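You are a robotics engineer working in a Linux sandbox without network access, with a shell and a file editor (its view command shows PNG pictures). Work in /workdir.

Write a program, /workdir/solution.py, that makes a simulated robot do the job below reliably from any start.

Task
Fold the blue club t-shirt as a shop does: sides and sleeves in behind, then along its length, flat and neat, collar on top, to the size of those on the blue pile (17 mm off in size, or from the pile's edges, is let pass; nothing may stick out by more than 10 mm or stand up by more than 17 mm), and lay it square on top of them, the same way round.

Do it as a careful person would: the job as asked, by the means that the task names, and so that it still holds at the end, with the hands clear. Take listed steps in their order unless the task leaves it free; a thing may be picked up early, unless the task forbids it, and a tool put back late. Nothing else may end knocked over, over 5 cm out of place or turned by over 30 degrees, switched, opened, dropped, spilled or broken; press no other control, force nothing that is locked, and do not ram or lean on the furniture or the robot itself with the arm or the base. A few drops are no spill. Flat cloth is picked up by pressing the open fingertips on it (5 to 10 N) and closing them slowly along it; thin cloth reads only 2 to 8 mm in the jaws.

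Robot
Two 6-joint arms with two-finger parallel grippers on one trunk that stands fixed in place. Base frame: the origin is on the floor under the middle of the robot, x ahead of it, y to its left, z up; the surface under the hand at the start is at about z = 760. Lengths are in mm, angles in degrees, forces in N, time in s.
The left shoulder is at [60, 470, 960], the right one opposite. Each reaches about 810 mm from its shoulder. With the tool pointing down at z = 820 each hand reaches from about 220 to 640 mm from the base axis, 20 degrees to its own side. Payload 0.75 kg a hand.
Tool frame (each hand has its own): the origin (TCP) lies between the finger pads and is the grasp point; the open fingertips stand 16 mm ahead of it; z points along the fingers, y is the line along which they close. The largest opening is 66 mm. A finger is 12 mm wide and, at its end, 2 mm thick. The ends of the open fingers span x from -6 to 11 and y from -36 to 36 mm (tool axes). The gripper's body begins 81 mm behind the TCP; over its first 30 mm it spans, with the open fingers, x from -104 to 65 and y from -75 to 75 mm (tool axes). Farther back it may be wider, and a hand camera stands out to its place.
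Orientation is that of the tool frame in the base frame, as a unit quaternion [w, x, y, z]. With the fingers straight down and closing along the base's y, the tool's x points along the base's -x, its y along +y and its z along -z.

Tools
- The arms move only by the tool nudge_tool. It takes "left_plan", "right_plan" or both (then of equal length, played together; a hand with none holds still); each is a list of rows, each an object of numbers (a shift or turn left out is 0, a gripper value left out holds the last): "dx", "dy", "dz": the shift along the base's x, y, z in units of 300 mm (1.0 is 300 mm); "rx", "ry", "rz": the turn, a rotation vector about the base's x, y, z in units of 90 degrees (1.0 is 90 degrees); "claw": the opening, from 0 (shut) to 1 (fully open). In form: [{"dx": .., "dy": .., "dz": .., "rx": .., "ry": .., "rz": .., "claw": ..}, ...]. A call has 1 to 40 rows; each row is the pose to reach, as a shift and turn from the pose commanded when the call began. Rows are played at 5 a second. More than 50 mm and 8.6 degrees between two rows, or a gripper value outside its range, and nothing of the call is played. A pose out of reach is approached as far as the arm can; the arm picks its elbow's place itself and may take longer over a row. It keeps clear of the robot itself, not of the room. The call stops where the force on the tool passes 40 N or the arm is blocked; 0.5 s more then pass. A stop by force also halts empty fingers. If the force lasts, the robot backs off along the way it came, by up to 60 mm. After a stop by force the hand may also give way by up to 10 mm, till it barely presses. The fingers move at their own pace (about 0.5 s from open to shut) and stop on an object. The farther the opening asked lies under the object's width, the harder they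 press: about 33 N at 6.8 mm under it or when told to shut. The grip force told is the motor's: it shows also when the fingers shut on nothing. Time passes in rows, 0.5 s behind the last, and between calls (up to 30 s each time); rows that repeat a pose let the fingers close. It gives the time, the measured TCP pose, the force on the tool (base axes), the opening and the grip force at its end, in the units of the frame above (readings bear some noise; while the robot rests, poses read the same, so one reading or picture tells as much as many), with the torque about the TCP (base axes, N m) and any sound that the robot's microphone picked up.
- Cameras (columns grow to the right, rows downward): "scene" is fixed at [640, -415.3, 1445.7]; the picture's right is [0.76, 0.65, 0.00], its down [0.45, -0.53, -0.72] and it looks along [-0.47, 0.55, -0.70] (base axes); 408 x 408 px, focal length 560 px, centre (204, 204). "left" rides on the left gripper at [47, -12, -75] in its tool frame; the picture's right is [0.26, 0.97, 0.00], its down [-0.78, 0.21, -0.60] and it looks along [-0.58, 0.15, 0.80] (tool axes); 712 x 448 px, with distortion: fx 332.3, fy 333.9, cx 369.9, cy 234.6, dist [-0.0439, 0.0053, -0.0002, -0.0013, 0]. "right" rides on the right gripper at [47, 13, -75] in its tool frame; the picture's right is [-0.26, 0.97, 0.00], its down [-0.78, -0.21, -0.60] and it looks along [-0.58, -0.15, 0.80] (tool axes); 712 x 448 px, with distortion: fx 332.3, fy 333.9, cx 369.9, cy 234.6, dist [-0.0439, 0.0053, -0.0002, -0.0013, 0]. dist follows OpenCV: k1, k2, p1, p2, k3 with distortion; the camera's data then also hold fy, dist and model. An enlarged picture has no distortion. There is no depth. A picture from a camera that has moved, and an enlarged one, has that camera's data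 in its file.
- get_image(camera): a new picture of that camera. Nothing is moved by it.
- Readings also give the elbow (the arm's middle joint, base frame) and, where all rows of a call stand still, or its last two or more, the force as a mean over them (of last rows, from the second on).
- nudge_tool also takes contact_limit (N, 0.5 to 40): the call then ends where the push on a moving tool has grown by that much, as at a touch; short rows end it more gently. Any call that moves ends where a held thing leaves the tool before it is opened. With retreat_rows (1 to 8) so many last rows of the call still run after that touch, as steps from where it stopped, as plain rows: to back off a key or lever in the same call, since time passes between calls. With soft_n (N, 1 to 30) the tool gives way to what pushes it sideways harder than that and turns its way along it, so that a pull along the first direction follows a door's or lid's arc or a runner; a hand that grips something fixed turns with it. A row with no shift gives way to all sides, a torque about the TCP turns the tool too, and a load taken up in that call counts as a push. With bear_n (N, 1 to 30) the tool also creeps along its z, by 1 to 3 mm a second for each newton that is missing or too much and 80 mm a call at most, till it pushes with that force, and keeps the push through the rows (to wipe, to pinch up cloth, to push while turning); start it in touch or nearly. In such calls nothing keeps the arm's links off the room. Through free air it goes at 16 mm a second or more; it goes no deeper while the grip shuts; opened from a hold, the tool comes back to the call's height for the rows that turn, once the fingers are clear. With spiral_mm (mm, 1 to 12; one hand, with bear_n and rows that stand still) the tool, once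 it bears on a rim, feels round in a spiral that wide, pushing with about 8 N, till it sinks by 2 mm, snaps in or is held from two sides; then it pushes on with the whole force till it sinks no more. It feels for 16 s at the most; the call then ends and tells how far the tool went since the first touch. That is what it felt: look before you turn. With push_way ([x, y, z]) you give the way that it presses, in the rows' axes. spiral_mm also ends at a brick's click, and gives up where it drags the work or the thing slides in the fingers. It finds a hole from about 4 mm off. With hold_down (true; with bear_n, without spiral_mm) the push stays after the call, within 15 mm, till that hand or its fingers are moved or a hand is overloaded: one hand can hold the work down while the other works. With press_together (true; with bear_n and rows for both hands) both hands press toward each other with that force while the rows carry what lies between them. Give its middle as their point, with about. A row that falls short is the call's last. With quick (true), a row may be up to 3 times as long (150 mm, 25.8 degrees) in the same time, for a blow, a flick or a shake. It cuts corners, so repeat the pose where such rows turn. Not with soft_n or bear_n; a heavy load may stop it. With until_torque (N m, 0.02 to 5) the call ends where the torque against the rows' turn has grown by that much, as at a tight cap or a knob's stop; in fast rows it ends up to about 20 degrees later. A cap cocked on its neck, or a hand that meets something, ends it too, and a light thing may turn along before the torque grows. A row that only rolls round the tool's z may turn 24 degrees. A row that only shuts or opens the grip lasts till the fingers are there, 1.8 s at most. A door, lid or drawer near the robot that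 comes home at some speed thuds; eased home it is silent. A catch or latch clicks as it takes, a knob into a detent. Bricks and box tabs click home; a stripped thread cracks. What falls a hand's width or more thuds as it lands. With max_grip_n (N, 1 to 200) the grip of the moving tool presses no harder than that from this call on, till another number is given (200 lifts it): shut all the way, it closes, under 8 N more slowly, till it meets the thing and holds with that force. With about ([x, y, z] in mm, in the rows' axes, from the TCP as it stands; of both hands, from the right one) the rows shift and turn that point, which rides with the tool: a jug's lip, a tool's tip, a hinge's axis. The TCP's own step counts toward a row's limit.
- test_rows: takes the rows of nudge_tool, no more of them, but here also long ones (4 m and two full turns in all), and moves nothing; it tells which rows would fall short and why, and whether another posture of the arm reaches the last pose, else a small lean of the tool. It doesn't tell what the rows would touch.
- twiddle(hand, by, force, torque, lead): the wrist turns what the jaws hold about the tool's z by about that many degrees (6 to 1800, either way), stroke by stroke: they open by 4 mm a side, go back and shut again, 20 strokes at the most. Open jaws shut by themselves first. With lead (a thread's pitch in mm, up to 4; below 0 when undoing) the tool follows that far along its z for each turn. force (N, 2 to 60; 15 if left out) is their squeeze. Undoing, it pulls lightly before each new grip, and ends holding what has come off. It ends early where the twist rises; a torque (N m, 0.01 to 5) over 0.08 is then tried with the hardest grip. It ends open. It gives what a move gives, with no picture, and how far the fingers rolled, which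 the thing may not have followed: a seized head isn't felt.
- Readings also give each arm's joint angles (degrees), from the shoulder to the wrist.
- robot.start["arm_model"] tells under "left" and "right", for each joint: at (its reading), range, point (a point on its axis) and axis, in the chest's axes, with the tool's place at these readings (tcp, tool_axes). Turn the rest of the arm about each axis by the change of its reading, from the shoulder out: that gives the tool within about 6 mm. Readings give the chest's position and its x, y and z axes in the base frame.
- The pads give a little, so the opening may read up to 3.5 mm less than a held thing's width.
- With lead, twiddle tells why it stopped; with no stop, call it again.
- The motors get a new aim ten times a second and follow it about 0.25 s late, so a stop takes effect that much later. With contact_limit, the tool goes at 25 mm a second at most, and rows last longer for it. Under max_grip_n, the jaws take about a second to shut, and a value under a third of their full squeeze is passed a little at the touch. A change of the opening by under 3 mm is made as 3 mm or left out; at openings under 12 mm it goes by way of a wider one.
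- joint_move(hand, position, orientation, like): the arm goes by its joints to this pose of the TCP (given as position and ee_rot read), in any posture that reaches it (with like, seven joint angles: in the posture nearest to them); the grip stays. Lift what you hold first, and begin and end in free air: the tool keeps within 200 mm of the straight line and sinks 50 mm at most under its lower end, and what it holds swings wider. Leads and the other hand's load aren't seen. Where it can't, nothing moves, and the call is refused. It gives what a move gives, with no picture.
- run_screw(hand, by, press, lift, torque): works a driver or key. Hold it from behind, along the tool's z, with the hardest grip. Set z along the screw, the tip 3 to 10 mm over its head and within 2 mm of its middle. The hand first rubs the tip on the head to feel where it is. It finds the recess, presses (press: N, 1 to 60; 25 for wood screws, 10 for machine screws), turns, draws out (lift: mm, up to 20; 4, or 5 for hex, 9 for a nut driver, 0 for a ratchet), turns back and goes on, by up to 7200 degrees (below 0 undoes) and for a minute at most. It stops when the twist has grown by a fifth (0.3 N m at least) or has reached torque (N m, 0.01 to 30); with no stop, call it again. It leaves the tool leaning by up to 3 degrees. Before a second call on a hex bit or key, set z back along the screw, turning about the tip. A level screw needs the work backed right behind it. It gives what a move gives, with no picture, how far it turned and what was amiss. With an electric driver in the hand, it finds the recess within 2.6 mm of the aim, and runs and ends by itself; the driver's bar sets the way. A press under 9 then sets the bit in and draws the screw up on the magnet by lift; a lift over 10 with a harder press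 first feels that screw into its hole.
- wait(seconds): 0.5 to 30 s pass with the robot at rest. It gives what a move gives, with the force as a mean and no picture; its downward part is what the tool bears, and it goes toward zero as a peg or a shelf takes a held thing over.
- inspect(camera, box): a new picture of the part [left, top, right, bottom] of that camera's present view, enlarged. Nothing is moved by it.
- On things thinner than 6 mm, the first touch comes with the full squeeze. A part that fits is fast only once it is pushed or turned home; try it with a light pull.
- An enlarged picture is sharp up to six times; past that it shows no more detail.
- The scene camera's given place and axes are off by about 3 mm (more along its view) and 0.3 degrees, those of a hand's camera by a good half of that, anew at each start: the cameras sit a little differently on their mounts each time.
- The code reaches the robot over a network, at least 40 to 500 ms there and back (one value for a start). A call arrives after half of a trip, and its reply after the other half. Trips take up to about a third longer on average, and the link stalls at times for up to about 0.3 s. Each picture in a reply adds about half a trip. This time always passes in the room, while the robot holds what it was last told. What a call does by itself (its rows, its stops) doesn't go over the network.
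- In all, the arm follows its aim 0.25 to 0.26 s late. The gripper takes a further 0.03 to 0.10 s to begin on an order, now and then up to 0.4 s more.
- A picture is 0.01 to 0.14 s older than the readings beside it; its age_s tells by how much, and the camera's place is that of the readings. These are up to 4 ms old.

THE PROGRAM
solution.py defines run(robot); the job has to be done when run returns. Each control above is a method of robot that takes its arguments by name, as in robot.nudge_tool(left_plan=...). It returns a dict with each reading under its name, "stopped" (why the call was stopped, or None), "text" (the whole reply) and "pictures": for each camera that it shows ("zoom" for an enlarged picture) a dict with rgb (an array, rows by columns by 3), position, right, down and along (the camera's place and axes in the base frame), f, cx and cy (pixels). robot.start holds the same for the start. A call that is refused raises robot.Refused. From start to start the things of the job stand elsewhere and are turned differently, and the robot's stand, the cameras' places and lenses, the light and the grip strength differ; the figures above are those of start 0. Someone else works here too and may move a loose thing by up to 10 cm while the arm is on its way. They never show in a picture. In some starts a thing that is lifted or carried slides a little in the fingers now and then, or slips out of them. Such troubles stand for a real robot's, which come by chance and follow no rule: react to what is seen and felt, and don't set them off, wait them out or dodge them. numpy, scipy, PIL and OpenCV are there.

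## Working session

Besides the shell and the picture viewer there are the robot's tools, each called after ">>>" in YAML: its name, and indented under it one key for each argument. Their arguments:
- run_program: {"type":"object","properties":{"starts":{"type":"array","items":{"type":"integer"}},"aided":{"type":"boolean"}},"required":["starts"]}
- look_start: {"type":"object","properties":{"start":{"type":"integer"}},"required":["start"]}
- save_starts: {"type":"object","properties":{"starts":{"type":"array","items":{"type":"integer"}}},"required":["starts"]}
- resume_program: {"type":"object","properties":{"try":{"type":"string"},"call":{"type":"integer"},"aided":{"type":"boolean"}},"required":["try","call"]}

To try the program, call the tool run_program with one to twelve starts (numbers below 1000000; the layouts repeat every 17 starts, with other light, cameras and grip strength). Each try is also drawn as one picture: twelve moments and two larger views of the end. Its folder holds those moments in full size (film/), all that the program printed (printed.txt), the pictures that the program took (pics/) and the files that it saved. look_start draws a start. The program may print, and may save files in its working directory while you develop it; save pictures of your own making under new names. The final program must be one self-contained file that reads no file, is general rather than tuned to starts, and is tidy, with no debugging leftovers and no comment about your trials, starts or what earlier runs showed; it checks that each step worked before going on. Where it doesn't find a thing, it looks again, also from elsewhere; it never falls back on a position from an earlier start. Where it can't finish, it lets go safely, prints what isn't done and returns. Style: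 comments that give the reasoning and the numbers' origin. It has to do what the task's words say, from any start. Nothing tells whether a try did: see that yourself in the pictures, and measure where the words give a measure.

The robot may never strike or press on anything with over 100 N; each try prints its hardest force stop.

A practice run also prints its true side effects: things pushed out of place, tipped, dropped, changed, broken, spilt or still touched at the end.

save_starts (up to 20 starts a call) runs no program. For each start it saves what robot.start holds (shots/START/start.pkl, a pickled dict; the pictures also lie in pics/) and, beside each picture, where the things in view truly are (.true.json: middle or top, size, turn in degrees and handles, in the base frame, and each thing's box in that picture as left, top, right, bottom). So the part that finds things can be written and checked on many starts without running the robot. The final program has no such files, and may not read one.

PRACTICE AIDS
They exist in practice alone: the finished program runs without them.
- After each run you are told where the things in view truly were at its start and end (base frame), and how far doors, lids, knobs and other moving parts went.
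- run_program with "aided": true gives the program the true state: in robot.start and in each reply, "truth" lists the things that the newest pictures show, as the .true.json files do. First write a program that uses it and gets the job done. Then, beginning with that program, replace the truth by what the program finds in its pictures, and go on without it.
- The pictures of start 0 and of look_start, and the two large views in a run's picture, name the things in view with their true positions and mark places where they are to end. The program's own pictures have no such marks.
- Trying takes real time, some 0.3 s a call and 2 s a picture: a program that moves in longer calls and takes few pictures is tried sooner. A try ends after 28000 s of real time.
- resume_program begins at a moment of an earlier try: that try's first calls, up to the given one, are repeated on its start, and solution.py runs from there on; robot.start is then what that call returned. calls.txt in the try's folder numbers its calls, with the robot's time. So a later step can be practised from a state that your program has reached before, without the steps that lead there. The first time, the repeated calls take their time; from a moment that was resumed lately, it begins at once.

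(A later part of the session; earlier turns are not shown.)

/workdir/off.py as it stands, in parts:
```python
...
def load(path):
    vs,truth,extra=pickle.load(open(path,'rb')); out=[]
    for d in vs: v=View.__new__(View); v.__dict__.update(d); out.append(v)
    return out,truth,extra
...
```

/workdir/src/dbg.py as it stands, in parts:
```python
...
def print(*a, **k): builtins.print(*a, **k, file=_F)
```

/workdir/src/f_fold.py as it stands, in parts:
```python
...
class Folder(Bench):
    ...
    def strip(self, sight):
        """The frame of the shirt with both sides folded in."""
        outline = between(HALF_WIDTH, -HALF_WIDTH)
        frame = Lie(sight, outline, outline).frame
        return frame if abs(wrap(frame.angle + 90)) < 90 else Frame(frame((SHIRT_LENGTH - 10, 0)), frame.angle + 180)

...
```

```bash
cd /workdir && cat src/e_cloth.py src/g_pile.py
```

```text
# ---------------------------------------------------------------- handling cloth

# Hand poses (x, y, height, facing, lean) whose pictures together show the whole work place,
# and those that show the pile's side of the table.
OVER_SHIRT = {"left": (370, 170, 410, -60, 10), "right": (332, -410, 435, 108, -12)}
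OVER_PILE = {"left": (290, 400, 420, -15, -4), "right": (374, -300, 400, 10, -8)}


def outlook(places, ahead=0.0):
    return {hand: Pose(at((x + ahead, y), height), tool_axes(facing, lean), JAWS)
            for hand, (x, y, height, facing, lean) in places.items()}


class Bench:
    """The table with the pile on it, and the plain moves of work with cloth."""

    def __init__(self, robot):
        self.rig = rig = Rig(robot)
        pictures = robot.start["pictures"]
        views = [View(pictures["scene"], "scene")] + [rig.view(hand, pictures[hand]) for hand in HANDS]
        for places in (OVER_PILE, OVER_SHIRT):
            rig.go(outlook(places))
            views += [rig.look(hand) for hand in HANDS]
        rig.map = TableMap(views)
        for hand, view in zip(HANDS, views[-2:]):
            rig.arms[hand].note(view)
        self.edge = table_edge(views)
        self.set_pile(find_pile(views[-4:]))
        self.sight = Sight(views[-2:], self.pile)

    def set_pile(self, frame):
        self.pile = frame
        for arm in self.rig.arms.values():
            arm.pile = frame

    def look(self, hands):
        """Pictures from these hands; what they show of the cover for the first time extends the map."""
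        views = [self.rig.look(hand) for hand in hands]
        for view in views:
            if view.located:
                self.rig.map.add(view, only_new=True)
        return views

    def survey(self):
        """Look at the shirt from above with both hands."""
        self.rig.go(outlook(OVER_SHIRT, max(0.0, self.edge - 240)))
        self.sight = Sight(self.look(HANDS), self.pile)
        return self.sight

    def stance(self, hand, spot, facing, most=110.0):
        """The pose that pinches up a ridge along `facing` at a spot, or None if that is out of reach."""
        arm = self.rig.arms[hand]
        if abs(wrap(facing - bearing(spot - arm.shoulder[:2]))) > most:
            facing += 180
        return arm.level(at(spot), facing)

    def take(self, choose, opening=36.0, least=0.3):
        """Pinch the cloth at the poses that `choose` picks from a sight; a miss is followed by a fresh look."""
        for miss in range(3):
            poses = choose(self.sight)
            if None in poses.values():
                raise Trouble("the cloth is out of reach")
            if self.pinch(poses, opening + 4 * miss, 1.5 - 2 * miss):
                if min(self.rig.arms[hand].opening for hand in poses) > least:
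                    return
                self.let_go(poses, opening)
            self.survey()
        raise Trouble("the fingers got no hold of the cloth")

    def pinch(self, poses, opening, height):
        """Shut the fingers on the table at these poses, unless a look from close by shows the shirt moved."""
        rig = self.rig
        rig.go({**outlook(OVER_PILE), **{hand: pose.shifted(UP * 70, JAWS) for hand, pose in poses.items()}})
        if not all([self.sight.agrees(rig.look(hand), self.pile, pose.tip) for hand, pose in poses.items()]):
            print('DBG moved')
            return False
        rig.go({hand: pose.shifted(UP * (height + 26), opening) for hand, pose in poses.items()})
        for above in (20.0, 0.0):
            rig.settle({hand: pose.tip + UP * (height + above) for hand, pose in poses.items()}, tries=1)
        rig.grip(poses, 0.0)
        print('DBG pinch', {h: (rig.pose(h).tip - p.tip, rig.arms[h].opening, round(p.facing()), round(np.degrees(np.arccos(-p.axes[2, 2])))) for h, p in poses.items()})
        return True

    def check_hold(self, hands):
        for hand in hands:
            if self.rig.arms[hand].opening < 0.2:   # empty jaws read 0, two layers of cloth about 2
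                raise Trouble("the cloth has slipped from the %s hand" % hand)

    def let_go(self, hands, opening=30.0):
        self.rig.grip(hands, opening)
        self.rig.go({hand: self.rig.pose(hand).shifted(UP * 90) for hand in hands})

    def put_down(self):
        """After a mishap: lower whatever the hands still hold onto the free part of the table, and let go."""
        arms = self.rig.arms
        holding = [hand for hand in HANDS if 0.2 <= arms[hand].opening < 15]
        if holding:
            tips = {hand: self.rig.pose(hand).tip for hand in holding}
            middle = np.mean(list(tips.values()), 0)
            if middle[2] > TABLE_Z + 40:
                shift = np.array([self.edge + 150, min(middle[1], -80.0), middle[2]]) - middle
                self.rig.go(*({hand: arms[hand].upright(np.r_[(tip + shift)[:2], z]) for hand, tip in tips.items()}
                              for z in (max(middle[2], TABLE_Z + 200), TABLE_Z + 35)), linked=True)
        self.let_go(HANDS, JAWS)

    def lay_line(self, start, end):
        """Hang the shirt from the right hand and lay it in a line: its farthest corner comes to lie free."""
        rig, arm = self.rig, self.rig.arms["right"]
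        here = rig.pose("right").tip
        rig.go(*({"right": arm.upright(tip)} for tip in (here + UP * 100, at(start, 540))), stay=3)
        self.check_hold(["right"])
        rig.go(*({"right": arm.upright(tip)} for tip in (at(start, 510), at(end + unit(start - end) * 70, 30), at(end, 18))))
        self.let_go(["right"])


class Hold:
    """The shirt in both hands. Moves are given in a frame that goes with the shirt, and the wrists turn with it.

    A place is (frame, d, n, height); each of the last three is one number, or one for each hand.
    """

    def __init__(self, bench, frame):
        self.bench, self.rig = bench, bench.rig
        poses = [self.rig.pose(hand) for hand in HANDS]
        self.d, self.n = frame.local([pose.tip for pose in poses]).T
        self.ridges = [pose.facing() - frame.angle for pose in poses]

    def poses(self, frame, *place):
        poses = {}
        for hand, ridge, d, n, height in zip(HANDS, self.ridges, *(np.broadcast_to(value, 2) for value in place)):
            arm, tip = self.rig.arms[hand], at(frame((d, n)), height)
            turn = wrap(frame.angle + ridge - bearing(tip - arm.shoulder))
            poses[hand] = arm.upright(tip, None, np.clip(turn, -150, 150))
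        return poses

    def move(self, *places, **options):
        self.rig.go(*(self.poses(*place) for place in places), linked=True, **options)
        self.bench.check_hold(HANDS)

    def release(self, *place, opening=34.0):
        """Open the fingers low on the cloth: as they part, they smooth out the ridge that they have held."""
        self.rig.settle({hand: pose.tip for hand, pose in self.poses(*place).items()}, 2.5, 1)
        print('DBG release', {h: self.rig.pose(h).tip - p.tip for h, p in self.poses(*place).items()})
        self.bench.let_go(HANDS, opening)

# ---------------------------------------------------------------- the pile

SHARPEST = 0.24   # degrees a millimetre: two fingertips steer the pile round a radius of 240 mm


def pushed(poses, face, length, turn):
    """Where piles (rows of x, y, angle) get by an arc; `face` is the push's way from the collar's, in degrees."""
    way = np.radians(poses[..., 2] + face + turn / 2)
    return poses + np.stack(np.broadcast_arrays(length * np.cos(way), length * np.sin(way), turn), -1)


def points_of(poses, points):
    """Points of the pile for each of many poses: an array of poses by points by x and y."""
    cos, sin = (f(np.radians(poses[:, 2:])) for f in (np.cos, np.sin))
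    d, n = np.asarray(points, float).T
    return np.stack([poses[:, :1] + d * cos - n * sin, poses[:, 1:2] + d * sin + n * cos], -1)


def pose_of(frame):
    return np.r_[frame.origin, wrap(frame.angle)]


class Mover(Folder):

    def see_pile(self):
        """Find the pile afresh from straight above it."""
        views = []
        for offset, facing in (((-20, 0), 0), ((10, 30), -60)):
            self.rig.go({"left": Pose(at(self.pile.origin + offset, 330), tool_axes(facing, -10), JAWS)})
            views += self.look(["left"])
        self.pile_views = views
        frame = find_pile(views)
        if frame is None:
            raise Trouble("the pile is not in view")
        self.set_pile(frame)
        print('DBG pile', pose_of(frame), pile_truth())

    def push(self, face, length, turn):
        """Push the pile along an arc with both open fingertips, low on one of its sides."""
        rig, start = self.rig, pose_of(self.pile)
        half = (PILE_WIDTH if face % 180 else PILE_LENGTH) / 2 + 8
        self.set_pile(None)

        def behind(share, gap, height):
            pile = pushed(start, face, length * share, turn * share)
            tip = at(pile[:2] - heading(pile[2] + face) * (half + gap), height)
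            # Pushing toward its own shoulder the hand goes backward, as the wrist can't roll that far.
            facing = pile[2] + face
            backward = abs(wrap(facing - bearing(tip - rig.arms["left"].shoulder))) > 125
            return {"left": Pose(tip, tool_axes(facing + 180 * backward, 0 if backward else 10), JAWS)}

        rig.go(behind(0, 35, 110), behind(0, 35, 16))
        rig.settle({"left": behind(0, 35, 10)["left"].tip}, 3, 1)
        rig.go(*(behind(share, 0, 10) for share in np.linspace(0, 1 + 6 / length, 2 + int(length / 20))), step=11)
        rig.go(behind(1, 25, 14), behind(1, 35, 110))
        end = pushed(start, face, length, turn)
        print('DBG pushed', face, length, turn, end)
        self.set_pile(Frame(end[:2], end[2]))

    def next_push(self, miss, barred):
        """The first of the one or two pushes that leave the least `miss` (mm, for rows of poses)."""
        legs = np.array([(face, length, length * SHARPEST * steer) for face in (0, 90, 180, 270)
                         for length in np.arange(0, 310, 10.0) for steer in np.linspace(-1, 1, 9 if length else 1)])
        effort = 0.02 * legs[:, 1] + 0.05 * np.abs(legs[:, 2]) + 3 * (legs[:, 1] > 0)
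        first = pushed(pose_of(self.pile), *legs.T)
        best = (np.inf, None)
        for i in np.flatnonzero((barred(first) <= 0) & (legs[:, 1] > 0)):
            ends = pushed(first[i], *legs.T)
            best = min(best, (effort[i] + np.min(effort + miss(ends) + np.maximum(barred(ends), 0)), i))
        return legs[best[1]]

    def bring_within_reach(self, strip_end):
        shoulder = self.rig.arms["right"].shoulder[:2]
        box = mirrored([(-111, 92), (111, 92)])

        def barred(poses):
            corners = points_of(poses, box)
            return np.maximum(self.edge + 5 - corners[..., 0].min(1), strip_end + 20 - corners[..., 1].min(1))

        def miss(poses, spare=14.0):
            far, near = np.linalg.norm(points_of(poses, [(130, -80), (-112, -80)]) - shoulder, axis=2).T
            return np.maximum(np.maximum(far - 790, near - 745) + spare, 0)

        for _ in range(5):
            if miss(pose_of(self.pile)[None], 0.0)[0] <= 0:
                return
            self.push(*self.next_push(miss, barred))
            self.see_pile()
        raise Trouble("the pile could not be brought within reach")

    def stack(self):
        sight = self.sight
        lie = Lie(sight, between(HALF_WIDTH, -HALF_WIDTH), between(HALF_WIDTH, -HALF_WIDTH))
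        frame = lie.frame
        top = SHIRT_LENGTH + np.mean([sight.reach(frame((SHIRT_LENGTH, n)), frame.axes[0], 30) for n in (-53, 53)])
        sides = [sight.reach(frame((top - 228, s * HALF_WIDTH)), frame.axes[1] * s, 30) + HALF_WIDTH for s in (1, -1)]
        print('DBG strip', lie.misfit, top, sides)
        spots = {h: frame((top - 228, s * (w - 14))) for h, s, w in zip(HANDS, (1, -1), sides)}
        self.take(lambda sight: {h: self.stance(h, spots[h], frame.angle - 90 * s, 160) for h, s in zip(HANDS, (1, -1))}, 32.0, 2.0)
        hold = Hold(self, 8)
        pile, way = self.pile, self.pile.angle - 90
        self.set_pile(None)

        def over(d, height, tilt=0.0):
            return pile((d, hold.span / 2)), way, PILE_TOP + height, tilt

        hold.move((hold.left, hold.way, 60), (hold.left + (10, 20), hold.way, 270), step=25, stay=2)
        dbg_hang(self, 'hang1')
        hold.move(over(0, 260), over(130, 250), step=30, stay=3)
        dbg_hang(self, 'hang2')
        hold.move(over(130, 228), over(10, 120, 20), over(-90, 32, 45), over(-112, 16, 50), step=18)
        hold.settle(*over(-112, 14, 50))
        dbg_hang(self, 'laid')
        print('DBG laid', {h: pile.local(self.rig.pose(h).tip) for h in HANDS}, {h: self.rig.pose(h).tip[2] for h in HANDS})
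        self.rig.grip(HANDS, 26)
        back = np.r_[-pile.axes[0], 0.4]
        self.rig.go(*({h: self.rig.pose(h).shifted(by) for h in HANDS} for by in (back * 35, back * 45 + UP * 90)))
        self.set_pile(pile)
```

```bash
cd /workdir && cat src/f_fold.py exp.py xlib.py src/dbg.py
```

```text
# ---------------------------------------------------------------- spreading and folding

FITS = 0.07   # share of an outline that may differ from a known way of lying; wrong ones differ by 0.17 or more
HALF_WIDTH = 92.0
PACKET_LENGTH = 222.0


class Folder(Bench):

    def left_bound(self):
        """The y up to which the shirt may lie without touching the pile."""
        return min(self.pile(PILE_OUTLINE)[:, 1].min() - 30, 110.0)

    def line_out(self, spot, leftward=False):
        """Lay the shirt in a line from the tip that `spot` picks."""
        def choose(sight):
            point, out = spot(sight)
            return {"right": self.stance("right", point, bearing(-out))}

        self.take(choose, 42.0)
        left, right = np.array([self.edge + 150, 20.0]), np.array([self.edge + 190, -530.0])
        self.lay_line(*((right, left) if leftward else (left, right)))
        self.survey()

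    def open_out(self):
        """Take the line by both ends and lay it away from the robot, so that the collar comes near."""
        self.take(lambda sight: {hand: self.stance(hand, point, bearing(-out))
                                 for hand, (point, out) in zip(HANDS, sight.ends())})
        left, right = (self.rig.pose(hand).tip[:2] for hand in HANDS)
        lying, laid = Frame(left, bearing(right - left)), Frame((max(600.0, self.edge + 335), self.left_bound() - 10), -90)
        hold = Hold(self, lying)
        d, start = hold.d + (0, 10), max(-365, 230 - laid.origin[0])   # nearer than 230 no hand stands upright
        hold.move((lying, d, 0, 70), (laid, d, start, 370), stay=3)
        hold.move((laid, d, start, 345), (laid, d, -30, 32), (laid, d, 0, 20), step=30)
        self.let_go(HANDS)
        self.survey()

    def side_spots(self, frame, side):
        """Where to pinch the hem's corner and the sleeve's tip on one side; None for one that isn't in its place."""
        spots = []
        for corner, out, inset in (((0, SHIRT_SIDE), (-0.7, 0.7), (12, -8)), (SLEEVE_TIP, (0.2, 0.98), (-3, -12))):
            corner, out, inset = (np.multiply(v, (1, side)) for v in (corner, out, inset))
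            found = self.sight.corner(frame(corner), out @ frame.axes)
            spots.append(None if found is None or norm(found - frame(corner)) > 32 else found + inset @ frame.axes)
        return spots

    def side_stances(self, frame, side):
        """The left hand on the hem's corner and the right on the sleeve's tip."""
        return {hand: None if spot is None else self.stance(hand, spot, frame.angle, 90)
                for hand, spot in zip(HANDS, self.side_spots(frame, side))}

    def known_lies(self):
        """The ways of lying that fit, each with a side that lies flat; those that give a face-down shirt first."""
        flat = lying_flat(self.sight)
        lies = [(lie, side) for side in (-1, 1) for lie in (flat, lying_slant(self.sight, side), lying_half(self.sight, side))]
        print('DBG lies', [(round(float(l.misfit), 3), bool(l.front), round(l.frame.angle), s) for l, s in lies])
        lies = [(lie, side) for lie, side in lies if lie.misfit < FITS]
        return sorted(lies, key=lambda known: (known[0].front != (known[1] == 1), known[0].misfit))

    def side_hold(self):
        """A side that lies flat and that the hands reach without crossing, or None."""
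        for lie, side in self.known_lies():
            if abs(wrap(lie.frame.angle + 90)) < 75 and None not in self.side_stances(lie.frame, side).values():
                return lie.frame, side
        return None

    def fold_near(self):
        """Hang the shirt by one side, lay it toward the robot, and turn that side back over it."""
        held = []

        def choose(sight):
            held[:] = self.side_hold() or (None, None)
            return self.side_stances(*held) if held[0] else {"left": None}

        self.take(choose, 34.0)
        lying, laid = held[0], Frame((max(self.edge + 117, 418.0), 15.0), -90)
        hold = Hold(self, lying)
        d, drop = hold.d - hold.d[0] + (12, 18), np.array([0, 87])
        print('DBG near hold', hold.d, hold.n, hold.ridges)
        between = Frame((lying((0, hold.n.mean())) + laid((0, 215))) / 2, -90 + wrap(lying.angle + 90) / 2)
        hold.move((lying, hold.d, hold.n, 60), (between, d, (hold.n - hold.n.mean()) / 2, 250 + drop / 2),
                  (laid, d, (215, 275), 415 + drop), stay=3)
        hold.move((laid, d, (215, 275), 385 + drop), (laid, d, 185, 290 + drop), (laid, d, -70, 65 + drop),
                  (laid, d, (-125, -180), (40, 125)), step=25)
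        end = (laid, d, (-48, 36), self.low)
        hold.move((laid, d, (-92, -85), (40, 95)), (laid, d, (-62, -5), (28, 55)), end, step=18)
        self.low = self.low
        hold.release(*end)
        self.survey()

    def near_fold(self, frame):
        """How far from the shirt's middle the near fold lies: at the hem, and at the sleeve's tip."""
        ds = np.arange(20.0, 380, 10)
        widths = [self.sight.reach(frame((d, -HALF_WIDTH)), -frame.axes[1], 45) + HALF_WIDTH for d in ds]
        return np.polyval(np.polyfit(ds, widths, 1), (12, 312))

    def fold_far(self):
        """Roll the far side over, low, till the strip is as wide as the pile."""
        self.take(lambda sight: self.side_stances(lying_half(sight, 1).frame, 1), 34.0)
        frame = lying_half(self.sight, 1).frame
        hold = Hold(self, frame)
        d, fold = hold.d + (-1, 4), 2 * HALF_WIDTH - self.near_fold(frame) + 5
        print('DBG far', frame.origin, frame.angle, 'near fold', self.near_fold(frame), 'hold', hold.d, hold.n)
        flap = hold.n - fold
        path = [(frame, d, fold + flap * share, height) for share, height in
                ((0.9, (20, 30)), (0.45, (34, 65)), (0, (38, 78)), (-0.55, (30, 58)), (-1, self.low + np.array([0, 5])))]
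        hold.move(*path, step=18)
        hold.release(*path[-1])
        self.survey()

    def strip(self, sight):
        """The frame of the shirt with both sides folded in."""
        outline = between(HALF_WIDTH, -HALF_WIDTH)
        frame = Lie(sight, outline, outline).frame
        return frame if abs(wrap(frame.angle + 90)) < 90 else Frame(frame((SHIRT_LENGTH - 10, 0)), frame.angle + 180)

    def fold_hem(self):
        """Lift the hem, draw the strip toward the middle of the table by it, and lay the hem on the shoulders."""
        def choose(sight):
            frame = self.strip(sight)
            spots = [frame((0, n)) for n in (-68, 68)]
            return {hand: self.stance(hand, spot + frame.axes[0] * (14 - sight.reach(spot, -frame.axes[0], 30)), frame.angle + 90, 90)
                    for hand, spot in zip(HANDS, spots)}

        self.take(choose, self.hem_bite, 1.2)
        lying = self.strip(self.sight)
        hold = Hold(self, lying)
        n = hold.n + (-2, 2)
        laid = Frame(lying((-220, 0)), lying.angle)
        print('DBG hem', lying.origin, lying.angle, 'hold', hold.d, hold.n, hold.ridges, 'laid', laid.origin)
        hold.move((lying, hold.d, n, 45), (lying, -25, n, 120), (laid, 100, n, 190), step=22, stay=1)
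        dbg_hang(self, 'hemup')
        end = (laid, 362, n, self.low[1] + 12)
        hold.move(*((laid, d, n, height) for d, height in ((135, 175), (205, 145), (275, 105), (335, 62))), end, step=22)
        hold.release(*end, opening=self.hem_bite)
        self.survey()

    def spread(self):
        """Work the heap open till it lies face down with its near side folded in."""
        for round in range(8):
            try:
                if self.side_hold():
                    self.fold_near()
                    snapshot(self, 'near%d' % round)
                    lie = lying_half(self.sight, 1)
                    print('DBG half', lie.misfit, lie.front, self.near_fold(lie.frame))
                    if lie.misfit < FITS and not lie.front:
                        return
                    continue
                known = self.known_lies()
                corner = self.side_spots(known[0][0].frame, known[0][1])[0] if known else None
                if corner is not None and self.stance("right", corner, 0):
                    self.line_out(lambda sight: (corner, unit(corner - sight.points.mean(0))), leftward=True)
                else:
                    self.line_out(lambda sight: sight.tip(heading(-90), 18))
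                    self.line_out(lambda sight: sight.ends()[0])
                snapshot(self, 'line%d' % round, state=False)
                self.open_out()
                snapshot(self, 'open%d' % round)
            except Trouble as trouble:
                print('TROUBLE', trouble)
                self.put_down()
                self.survey()
                snapshot(self, 'trouble%d' % round, state=False)
        raise Trouble("the shirt could not be spread out")
def flip_test(b,opening,dg):
    s=b.sight; fr=b.last_strip
    # packet frame: origin at the fold end
    mid=np.array([fr.origin[0],s.points[:,1].mean()]); ax=fr.axes
    c=s.points.mean(0); loc=Frame(c,fr.angle); L=loc.local(s.points)
    lo,hi=np.percentile(L[:,0],[0.3,99.7]); nl,nh=np.percentile(L[np.abs(L[:,0])<60,1],[0.5,99.5])
    print('DBG packet',hi-lo,nh-nl,'ends y',loc((lo,0)),loc((hi,0)))
    P=Frame(loc((lo,(nl+nh)/2)),fr.angle); top=hi-lo
    b.take(lambda sight:{h:b.stance(h,P((top-dg,n)),P.angle+90,90) for h,n in zip(HANDS,(-66,66))},opening,1.5)
    hold=Hold(b,P); n=hold.n+(-3,3); r=top-dg
    hold.move((P,hold.d-3,n,45),(P,r*0.7,n,125),(P,r*0.35,n,180),(P,15,n,225),step=20,stay=1); dbg_hang(b,'lift')
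    Q=Frame((max(b.edge+20,320),-20),180); M=Frame((P.origin+Q.origin)/2,-135)
    hold.move((M,0,n,235),(Q,0,n,225),step=22,stay=3); dbg_hang(b,'hang')
    end=(Q,-(r-3),n,22)
    hold.move((Q,0,n,r+8),(Q,-0.35*r,n,0.88*r),(Q,-0.7*r,n,0.58*r),(Q,-0.92*r,n,50),end,step=18); dbg_hang(b,'down',at(Q((-110,0)),20))
    hold.release(*end,opening=opening); b.survey(); snapshot(b,'flipped',state=False); dbg_hang(b,'flipped',at(Q((-110,0)),20))
def run(robot):
    b=new_bench(robot,cls=Mover); k=start_no()
    b.low=np.array((7,11)) if k%2 else np.array((14,20)); b.hem_bite=36 if k%4<2 else 46
    try:
        b.spread()
        dbg_hang(b,'near',at((470,-180),10),240)
        b.fold_far(); snapshot(b,'strip'); dbg_hang(b,'strip',at((430,-180),10),240)
        b.last_strip=b.strip(b.sight)
        b.fold_hem(); snapshot(b,'packet'); dbg_hang(b,'packet',at((430,-80),20))
        flip_test(b,58 if k%3 else 46,46)
    except Trouble as e:
        print('TROUBLE',e); b.put_down(); b.survey(); snapshot(b,'trouble')
def pile_truth():
    T=sorted([t for t in _LOG['truth'] or [] if t['name'].startswith('folded')],key=lambda t:-t['centre'][2])
    return [(np.array(t['centre'][:2]),t['yaw']+90,t['tilt'],t['centre'][2]) for t in T]
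def snapshot(b,name,marks=(),lines=(),state=True):
    """top picture + views + resumable state"""
    s=b.sight; t=shirt_truth()
    tm=(t['own_corners']+[t['neck']]) if t else []
    if t: print(name,'truth',np.array(tm).tolist(),'top',t['top_z'],'open',t['lies_open'])
    im,_=top_view(s.views,6); im=np.ascontiguousarray(im[...,::-1])
    for c in cv2.findContours(s.cloth.astype(np.uint8),cv2.RETR_EXTERNAL,cv2.CHAIN_APPROX_SIMPLE)[0]: cv2.polylines(im,[c],True,(0,255,255),1)
    for l in lines: cv2.polylines(im,[np.int32(np.round(to_cells(np.array(l))))],True,(255,0,255),1)
    for k,p in enumerate(tm): cv2.circle(im,tuple(np.int32(np.round(to_cells(np.array(p))))),3,[(0,255,0),(0,255,255),(255,0,255),(255,255,0),(255,255,255)][k%5],-1)
    for p in marks: cv2.drawMarker(im,tuple(np.int32(np.round(to_cells(np.array(p))))),(0,0,255),cv2.MARKER_CROSS,9,2)
    r0=int((b.edge-70-150)/CELL); im=np.ascontiguousarray(im[r0:r0+400,110:760][::-1,::-1])
    cv2.putText(im,f"{start_no()} {name} e={b.edge:.0f} t={_LOG['clock']:.0f}",(4,392),0,0.6,(0,255,255),1)
    cv2.imwrite(name+'.png',im)
    dump_views(name,s.views,edge=b.edge,pile=(b.pile.origin,b.pile.angle))
    if state:
        rig=b.rig
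        d=dict(sum=rig.map.sum,weight=rig.map.weight,model=_LOG['model'],calls=_LOG.get('calls',0),edge=b.edge,pile=(b.pile.origin,b.pile.angle),views=[v.__dict__ for v in s.views],truth=_LOG['truth'],
               arms={h:dict(a.__dict__,aim=a.aim.__dict__,pile=None) for h,a in rig.arms.items()})
        pickle.dump(d,open(name+'.pkl','wb')); print('state',name,'after call',d['calls'])
def new_bench(robot,path=None,cls=None):
    robot=Spy(robot); cls=cls or Bench
    if path is None:
        _LOG['model']={k:robot.start[k] for k in ('arm_model','chest position')}
        return cls(robot)
    d=pickle.load(open(path,'rb')); _LOG['model']=d['model']; _LOG['calls']=d['calls']; _LOG['truth']=d['truth']
    st=dict(robot.start)
    if 'left_position' not in st: st=dict(robot.wait(seconds=0.5))
    st.update(d['model']); robot.start=st
    b=cls.__new__(cls); b.rig=rig=Rig(robot); b.edge=d['edge']
    rig.map=TableMap.__new__(TableMap); rig.map.sum,rig.map.weight=d['sum'],d['weight']
    for h,a in d['arms'].items(): rig.arms[h].__dict__.update(a); rig.arms[h].aim=Pose(**a['aim'])
    b.set_pile(Frame(*d['pile'])); V=[]
    for x in d['views']: v=View.__new__(View); v.__dict__.update(x); V.append(v)
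    b.sight=Sight(V,b.pile)
    return b
def zoom(b,name,p,half=230):
    v=View(b.rig.robot.start['pictures']['scene'],'scene') if 'scene' in b.rig.robot.start.get('pictures',{}) else View(b.rig.robot.get_image(camera='scene')['pictures']['scene'],'scene')
    c=v.project(np.array(p,float)); r=half*560/norm(np.array(p)-v.place)
    c=np.clip(c,r,408-r) if r<204 else np.array([204,204]); r=min(r,204)
    im=b.rig.robot.inspect(camera='scene',box=[int(c[0]-r),int(c[1]-r),int(c[0]+r),int(c[1]+r)])['pictures']['zoom']['rgb']
    im=np.ascontiguousarray(np.asarray(im)[...,::-1]); cv2.putText(im,f"{start_no()} {name}",(4,im.shape[0]-8),0,0.8,(0,255,255),2); cv2.imwrite('z_'+name+'.png',im)
def dbg_hang(b,name,p=None,half=170):
    if p is None: p=np.mean([b.rig.pose(h).tip for h in HANDS],0); p[2]=(p[2]+TABLE_Z+20)/2
    zoom(b,name,p,half)
    t=shirt_truth()
    if t: print(name,'own',np.array(t['own_corners']+[t['neck']]).astype(int).tolist(),'top',t['top_z'],'w',[b.rig.arms[h].opening for h in HANDS])
def pile_shot(b,name):
    b.rig.go({'right':outlook(OVER_PILE)['right']})
    V=[]
    for off,f in (((-20,0),0),((10,30),-60),((60,-60),60)):
        b.rig.go({'left':Pose(at(b.pile.origin+off,330),tool_axes(f,-10),JAWS)}); V+=b.look(['left'])
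    dump_views(name,V,edge=b.edge,pile=(b.pile.origin,b.pile.angle))
    t=shirt_truth(); p,a,_,_=pile_truth()[0]; F=Frame(p,a)
    print(name,'pile',pile_truth(),'seen',pose_of(b.pile)); print(name,'corners',F.local(np.array(t['corners'])).round().tolist(),'neck',F.local(np.array(t['neck'])),'top',t['top_z'],t)

import pickle, time, os
np.set_printoptions(precision=1, suppress=True, linewidth=160)
_LOG = dict(n=0, t0=time.time(), truth=None, clock=0)
class Spy:
    def __init__(s, robot):
        s._r = robot; s.start = robot.start; s.Refused = robot.Refused; s.calls = 0
        _LOG['truth'] = robot.start.get('truth')
    def __getattr__(s, name):
        fn = getattr(s._r, name)
        def call(**kw):
            t = time.time(); r = fn(**kw); s.calls += 1; _LOG['calls'] = _LOG.get('calls', 0) + 1
            if r.get('truth'): _LOG['truth'] = r['truth'] + [t for t in _LOG['truth'] or [] if t['name'] not in [u['name'] for u in r['truth']]]
            if 'left_position' in r:
                _LOG['clock'] = r['clock']
                hs = [h for h in HANDS if h + '_plan' in kw] or HANDS
                extra = [l for l in r['text'].split('\n') if not l.startswith(('left_', 'right_', 'chest', 'clock', 'left joints', 'right joints'))]
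                opts = {k: v for k, v in kw.items() if not k.endswith('_plan')}
                print(f"   #{_LOG['calls']} t={r['clock']} real={time.time()-t:.0f} n={len(kw.get(hs[0]+'_plan', []))} {opts or ''}",
                      *[f"{h[0]}:{r[h+'_position']} w={r[h+'_grip_width']} F={r[h+'_ft_force']}" for h in hs], ' | '.join(extra)[:260])
            return r
        return call
def shirt_truth():
    for t in _LOG['truth'] or []:
        if t['name'].startswith('blue'): return t
def save_state(name, obj):
    pickle.dump((obj, _LOG.get('calls', 0)), open(name + '.pkl', 'wb'))
def save_top(name, views, marks=(), height=0.0):
    im, _ = top_view(views, height)
    im = np.ascontiguousarray(im[..., ::-1])
    for k, p in enumerate(marks):
        c = tuple(np.int32(np.round(to_cells(p))))
        cv2.circle(im, c, 3, [(0,255,0),(0,255,255),(255,0,255),(255,255,0),(255,255,255)][k % 5], -1)
    im = np.ascontiguousarray(im[::-1, ::-1])
    for y in range(-700, 700, 100): cv2.putText(im, str(y), (int(999 - (y + 810) / CELL) - 12, 515), 0, 0.35, (255, 255, 255), 1)
    for x in range(200, 900, 100): cv2.putText(im, str(x), (200, int(519 - (x - 150) / CELL) + 4), 0, 0.35, (255, 255, 255), 1)
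    cv2.imwrite(name + '.png', im[40:, 195:930])

def dump_rig(rig, name='state', **extra):
    d = dict(sum=rig.map.sum, weight=rig.map.weight, model=_LOG['model'], calls=_LOG.get('calls', 0), extra=extra,
             arms={h: dict(a.__dict__, aim=a.aim.__dict__) for h, a in rig.arms.items()})
    pickle.dump(d, open(name + '.pkl', 'wb')); print('state', name, 'after call', d['calls'])
def new_rig(robot, path=None):
    robot = Spy(robot)
    if path is None:
        _LOG['model'] = {k: robot.start[k] for k in ('arm_model', 'chest position')}
        return Rig(robot)
    d = pickle.load(open(path, 'rb'))
    _LOG['model'] = d['model']; _LOG['calls'] = d['calls']
    st = dict(robot.start)
    if 'left_position' not in st: st = dict(robot.wait(seconds=0.5))
    st.update(d['model']); robot.start = st
    rig = Rig(robot)
    rig.map = TableMap.__new__(TableMap); rig.map.sum, rig.map.weight = d['sum'], d['weight']
    for h, a in d['arms'].items():
        if isinstance(a, dict): rig.arms[h].__dict__.update(a); rig.arms[h].aim = Pose(**a['aim'])
        else: rig.arms[h].sightings, rig.arms[h].moves, rig.arms[h].aim = a[0], a[1], Pose(*a[2])
    rig.extra = d['extra']
    return rig
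def dump_views(name, views, **extra):
    pickle.dump(([v.__dict__ for v in views], _LOG['truth'], extra), open(name + '.views', 'wb'))
def start_no():
    import re
    m = re.search(r'start(\d+)', os.getcwd()); return int(m.group(1)) if m else -1
import builtins
_F = open('log.txt', 'a', buffering=1) if os.path.basename(os.getcwd()) != 'workdir' else None
def print(*a, **k): builtins.print(*a, **k, file=_F)
```

```bash
cd /workdir && sed -n 225,241p src/b_view.py && sed -n 1,68p src/c_arm.py && ls runs | sed 's/_start.*//' | sort | uniq -c && cat mk.sh mont.py off.py && ls shots | head -30
```

```text
            view.place, view.axes = place + (fit.x * slack)[:3], rot((fit.x * slack)[3:]) @ axes
        view.located = True
        return True


def top_view(views, height=0.0):
    """One picture from above, each spot taken from the views that show it best."""
    total = np.zeros(GRID_SHAPE + (3,), np.float32)
    weights = np.zeros(GRID_SHAPE, np.float32)
    for view in views:
        colours, seen, coarse = view.from_above(height)
        inward = np.minimum(cv2.distanceTransform(seen.astype(np.uint8), cv2.DIST_L2, 3) / 15, 1)
        weight = inward ** 2 / np.maximum(coarse, 0.7) ** 6
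        total += colours * weight[..., None]
        weights += weight
    return (total / (weights[..., None] + 1e-12)).astype(np.uint8), weights > 0


# ---------------------------------------------------------------- arms

TIP = np.array([2.5, 0.0, 16.0])   # middle of the fingertips in the tool frame
JAWS = 66.0
# The front rim of the gripper's body, from the fingertips (tool axes).
BODY = np.array([[x, y, -97.0] for x in (-106.0, -20.0, 63.0) for y in (-75.0, 0.0, 75.0)])
# Friction holds the three big joints still while their aim is within this much of them.
PLAY = np.radians([0.27, 0.62, 0.55])
UPPER_ARM_KINK = 11.3   # the line shoulder-elbow leans this much more than the shoulder joint reads


def tool_axes(facing, lean=0.0):
    """Fingers level on the table; the tool leans by `lean` degrees, its tips toward `facing`.

    The hand camera looks toward `facing` too, and the fingers close across it.
    """
    ahead = np.r_[heading(facing), 0.0]
    z = -UP * np.cos(np.radians(lean)) + ahead * np.sin(np.radians(lean))
    y = np.cross(UP, ahead)
    return np.array([np.cross(y, z), y, z]).T


class Pose:
    """Where the fingertips truly are to be, with the tool's axes and the opening in mm."""

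    def __init__(self, tip, axes, opening=None):
        self.tip, self.axes, self.opening = np.array(tip, float), axes, opening

    def shifted(self, by, opening=None):
        return Pose(self.tip + by, self.axes, opening)

    def facing(self):
        """The way that a ridge of cloth between the jaws runs, in degrees."""
        return bearing(-across(self.axes[:2, 1]))

    def steps_to(self, other, step, turn):
        angle = np.degrees(norm(rotvec(other.axes @ self.axes.T)))
        return int(np.ceil(max(1, norm(other.tip - self.tip) / step, angle / turn)))

    def toward(self, other, share):
        turn = rot(rotvec(other.axes @ self.axes.T) * share)
        opening = other.opening
        if opening is not None and self.opening is not None:
            opening = self.opening + (opening - self.opening) * share
        return Pose(self.tip + (other.tip - self.tip) * share, turn @ self.axes, opening)


class Arm:
    """One arm's geometry, and the gap between its readings and the truth."""

    def __init__(self, name, start):
        self.name = name
        model = start["arm_model"][name]
        points = np.array(model["point"]) + start["chest position"]
        self.shoulder = points[1]
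        self.upper, self.fore = norm(points[3] - points[1]), norm(points[5] - points[3])
        self.hand = norm(np.array(model["tcp"]) + start["chest position"] - points[5])
        self.most_shoulder, self.most_bend = model["range"][1][1], model["range"][5][1]
        self.sightings = []
        self.moves = 0
        self.pile = None                       # the frame of the one thing that stands in the way
        self.read(start)
        self.aim = Pose(self.tcp, self.axes)   # the robot's aim, as a reading
        self.strain = np.zeros(3)              # where in its play each big joint rests
        self.offset = np.zeros(6)              # the usual gap from reading to aim, play apart
        self.rest = np.zeros(6)                # that gap after the last move

      1 002
      1 003
      2 004
      2 005
      6 006
      4 007
      1 008
      1 009
      1 010
      1 011
      1 012
      1 013
      1 014
      3 015
      1 016
      3 017
      1 018
      1 019
     12 020
      7 021
      2 022
     12 023
     12 024
     12 025
#!/bin/bash
# builds the practice program: library + debugging aids + experiment
cd /workdir; cat src/[a-z]_*.py src/dbg.py xlib.py ${1:-exp.py} > solution.py; python3 -c "import ast;ast.parse(open('/workdir/solution.py').read())"; date
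import sys,cv2,numpy as np,os
def mont(files,out,cols=2,h=448):
    ims=[]
    for f in files:
        i=cv2.imread(f) if isinstance(f,str) else f
        i=cv2.resize(i,(int(i.shape[1]*h/i.shape[0]),h),interpolation=cv2.INTER_AREA if i.shape[0]>h else cv2.INTER_LINEAR)
        if isinstance(f,str): cv2.putText(i,os.path.basename(f)[:-4],(4,16),0,0.5,(0,255,255),1)
        ims.append(i)
    w=max(i.shape[1] for i in ims)
    ims=[np.pad(i,((0,0),(0,w-i.shape[1]),(0,0))) for i in ims]
    while len(ims)%cols: ims.append(ims[0]*0)
    cv2.imwrite(out,np.vstack([np.hstack(ims[k:k+cols]) for k in range(0,len(ims),cols)]))
if __name__=='__main__':
    mont(sys.argv[3:],'v/m.png',int(sys.argv[1]),int(sys.argv[2]))
# offline helpers
import pickle,sys,glob,time,os
exec(''.join(open(f).read() for f in sorted(glob.glob('src/[a-z]_*.py'))))
from mont import mont
np.set_printoptions(precision=1,suppress=True,linewidth=170)
def load(path):
    vs,truth,extra=pickle.load(open(path,'rb')); out=[]
    for d in vs: v=View.__new__(View); v.__dict__.update(d); out.append(v)
    return out,truth,extra
def firsts():
    d={}
    for f in sorted(glob.glob('runs/02[01]_start*/first.views')): d[int(f.split('start')[1].split('/')[0])]=f
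    return dict(sorted(d.items()))
def show(im,box=(200,800,-600,650),marks=(),lines=(),label=''):
    im=np.ascontiguousarray(im[...,::-1]) if im.ndim==3 else cv2.cvtColor(np.uint8(im*255 if im.dtype!=np.uint8 else im),cv2.COLOR_GRAY2BGR)
    cols=[(0,255,0),(0,255,255),(255,0,255),(255,255,0),(255,255,255)]
    for k,l in enumerate(lines): cv2.polylines(im,[np.int32(np.round(to_cells(np.array(l))))],True,cols[(k+1)%5],1)
    for k,p in enumerate(marks): cv2.circle(im,tuple(np.int32(np.round(to_cells(p)))),3,cols[k%5],-1)
    (c0,r0),(c1,r1)=np.int32(to_cells(np.array([[box[0],box[2]],[box[1],box[3]]])))
    im=np.ascontiguousarray(im[r0:r1,c0:c1][::-1,::-1]); cv2.putText(im,label,(4,14),0,0.5,(0,255,255),1); return im
class Plot:
    """points are (d, n): d up, n to the right"""
    def __init__(s,d=(-30,450),n=(-270,270),k=2):
        s.d,s.n,s.k=d,n,k; s.im=np.full((int((d[1]-d[0])*k),int((n[1]-n[0])*k),3),255,np.uint8); s.c=0
        for v in range(-600,601,20):
            cv2.line(s.im,s.p((v,n[0])),s.p((v,n[1])),(225,225,225) if v%100 else (160,160,160)); cv2.line(s.im,s.p((d[0],v)),s.p((d[1],v)),(225,225,225) if v%100 else (160,160,160))
            if v%100==0: cv2.putText(s.im,str(v),s.p((v,n[0])),0,0.4,(0,0,0)); cv2.putText(s.im,str(v),s.p((d[0]+2,v)),0,0.4,(0,0,0))
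    def p(s,q): return (int((q[1]-s.n[0])*s.k),int((s.d[1]-q[0])*s.k))
    def line(s,P,col=None,w=1):
        if col is None: s.c+=1; col=[(255,0,0),(0,160,0),(0,0,255),(200,0,200),(0,160,200),(200,160,0),(90,90,90)][s.c%7]
        cv2.polylines(s.im,[np.int32([s.p(q) for q in P])],True,col,w,cv2.LINE_AA)
    def dots(s,P,col=(120,120,120)):
        for q in P: cv2.circle(s.im,s.p(q),1,col,-1)
def rim(mask): return from_cells(max(cv2.findContours(mask.astype(np.uint8),cv2.RETR_EXTERNAL,cv2.CHAIN_APPROX_NONE)[0],key=len)[:,0])
def corners(T):
    t=[t for t in T if t['name'].startswith('blue')][0]; return np.array(t['own_corners']+[t['neck']])[:,:2]
0
1
10
11
12
13
14
15
16
2
3
4
5
6
7
8
9
```

View /workdir/start0/pics/000_scene.png

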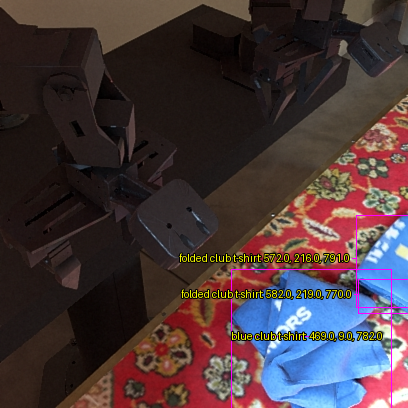

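```bash
cd /workdir && for s in 0 1 2 3 5 7 8 12 13 14 15 16; do echo "== $s: $(ls runs/025_start$s/*.png | xargs -n1 basename | grep -v '^z_' | tr '\n' ' ')"; done; python3 mont.py 4 300 $(for s in 0 1 2 3 5 7 8 12 13 14 15 16; do echo runs/025_start$s/open0.png; done); python3 - <<'E'
import pickle
v,t,e=pickle.load(open('/workdir/runs/025_start1/strip.views','rb'))
for x in t:
    if 'shirt' in x['name']: print(x)
E
```

```text
== 0: film.png line0.png line1.png line2.png line3.png line4.png line5.png line6.png line7.png open0.png open1.png open2.png open3.png open4.png open5.png open6.png open7.png trouble.png 
== 1: film.png line0.png near1.png open0.png strip.png 
== 2: film.png line0.png line1.png line2.png near3.png open0.png open1.png open2.png strip.png trouble.png 
== 3: film.png line0.png line1.png near2.png near3.png open0.png open1.png strip.png trouble.png 
== 5: film.png line0.png line1.png line2.png near3.png open0.png open1.png open2.png trouble.png 
== 7: film.png line0.png line1.png line2.png line3.png line6.png line7.png near4.png near5.png open0.png open1.png open2.png open3.png open6.png open7.png trouble.png 
== 8: film.png line0.png line1.png near2.png near3.png open0.png open1.png strip.png 
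== 12: film.png line0.png near1.png open0.png trouble.png 
== 13: film.png line0.png line1.png line2.png open1.png open2.png trouble0.png 
== 14: film.png line0.png line1.png line2.png near3.png open0.png open1.png open2.png strip.png 
== 15: film.png line0.png line1.png line2.png line3.png line4.png line5.png line6.png line7.png open0.png open1.png open2.png open3.png open4.png open5.png open6.png open7.png trouble.png 
== 16: film.png line0.png line1.png near2.png near3.png open0.png open1.png strip.png trouble.png 
{'name': 'blue club t-shirt', 'centre': [424.0, -202.0, 769.0], 'corners': [[330.0, 12.0, 773.0], [345.0, -373.0, 766.0], [518.0, -381.0, 775.0], [495.0, 21.0, 771.0]], 'top_z': 799.0, 'own_corners': [[381.0, 17.0, 776.0], [461.0, 10.0, 782.0], [373.0, -291.0, 787.0], [453.0, -311.0, 777.0]], 'lies_open': 0.49, 'neck': [443.0, -389.0, 762.0]}
{'name': 'folded club t-shirt', 'centre': [445.0, 362.0, 791.0], 'size': [189.0, 229.0, 21.0], 'yaw': -61.0, 'tilt': 0, 'foot_top_z': [781.0, 802.0]}
{'name': 'folded club t-shirt', 'centre': [451.0, 366.0, 770.0], 'size': [189.0, 229.0, 21.0], 'yaw': -64.0, 'tilt': 0, 'foot_top_z': [758.0, 782.0]}[ WARN:0@0.092] global loadsave.cpp:275 findDecoder imread_('runs/025_start13/open0.png'): can't open/read file: check file path/integrity
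Traceback (most recent call last):
  File "/workdir/mont.py", line 14, in <module>
    mont(sys.argv[3:],'v/m.png',int(sys.argv[1]),int(sys.argv[2]))
    ~~~~^^^^^^^^^^^^^^^^^^^^^^^^^^^^^^^^^^^^^^^^^^^^^^^^^^^^^^^^^^
  File "/workdir/mont.py", line 6, in mont
    i=cv2.resize(i,(int(i.shape[1]*h/i.shape[0]),h),interpolation=cv2.INTER_AREA if i.shape[0]>h else cv2.INTER_LINEAR)
                        ^^^^^^^
AttributeError: 'NoneType' object has no attribute 'shape'
```

View /workdir/v/m.png

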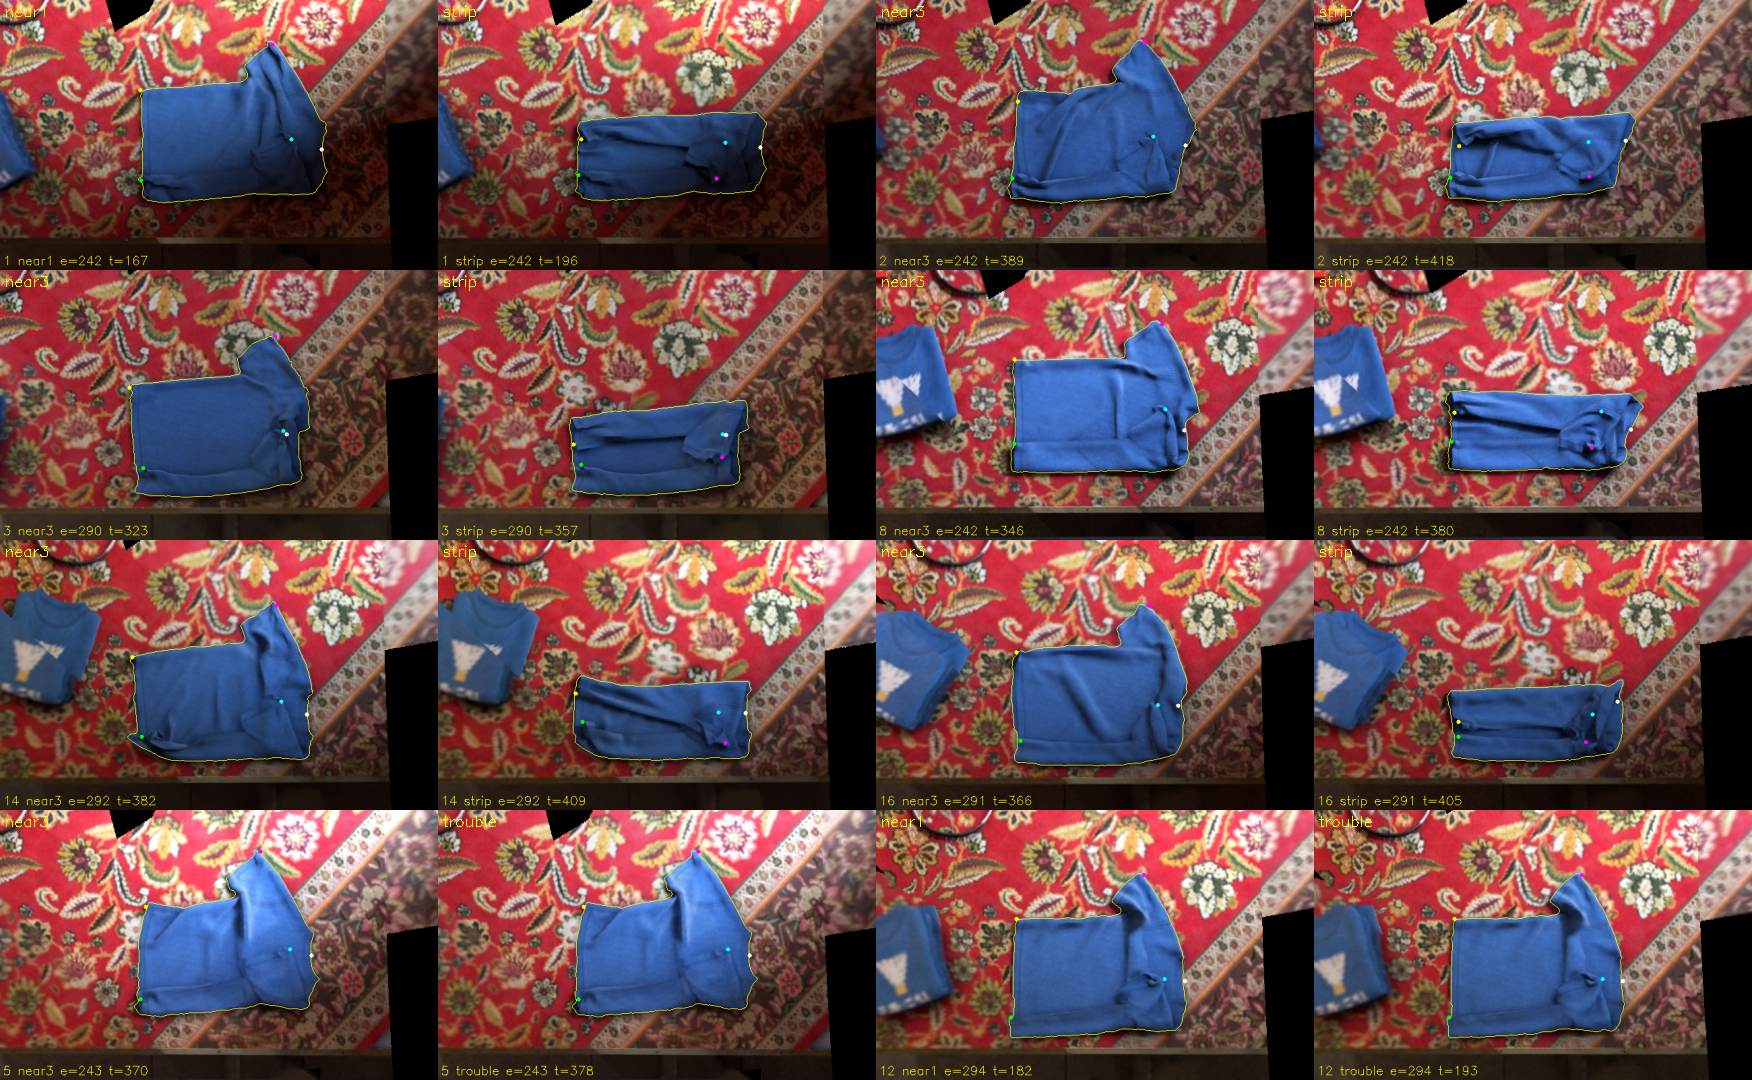

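```bash
cd /workdir && python3 mont.py 4 270 $(for s in 0 1 2 3 5 7 8 12 14 15; do echo runs/025_start$s/line0.png runs/025_start$s/open0.png; done)
```

```text
(no output)
```

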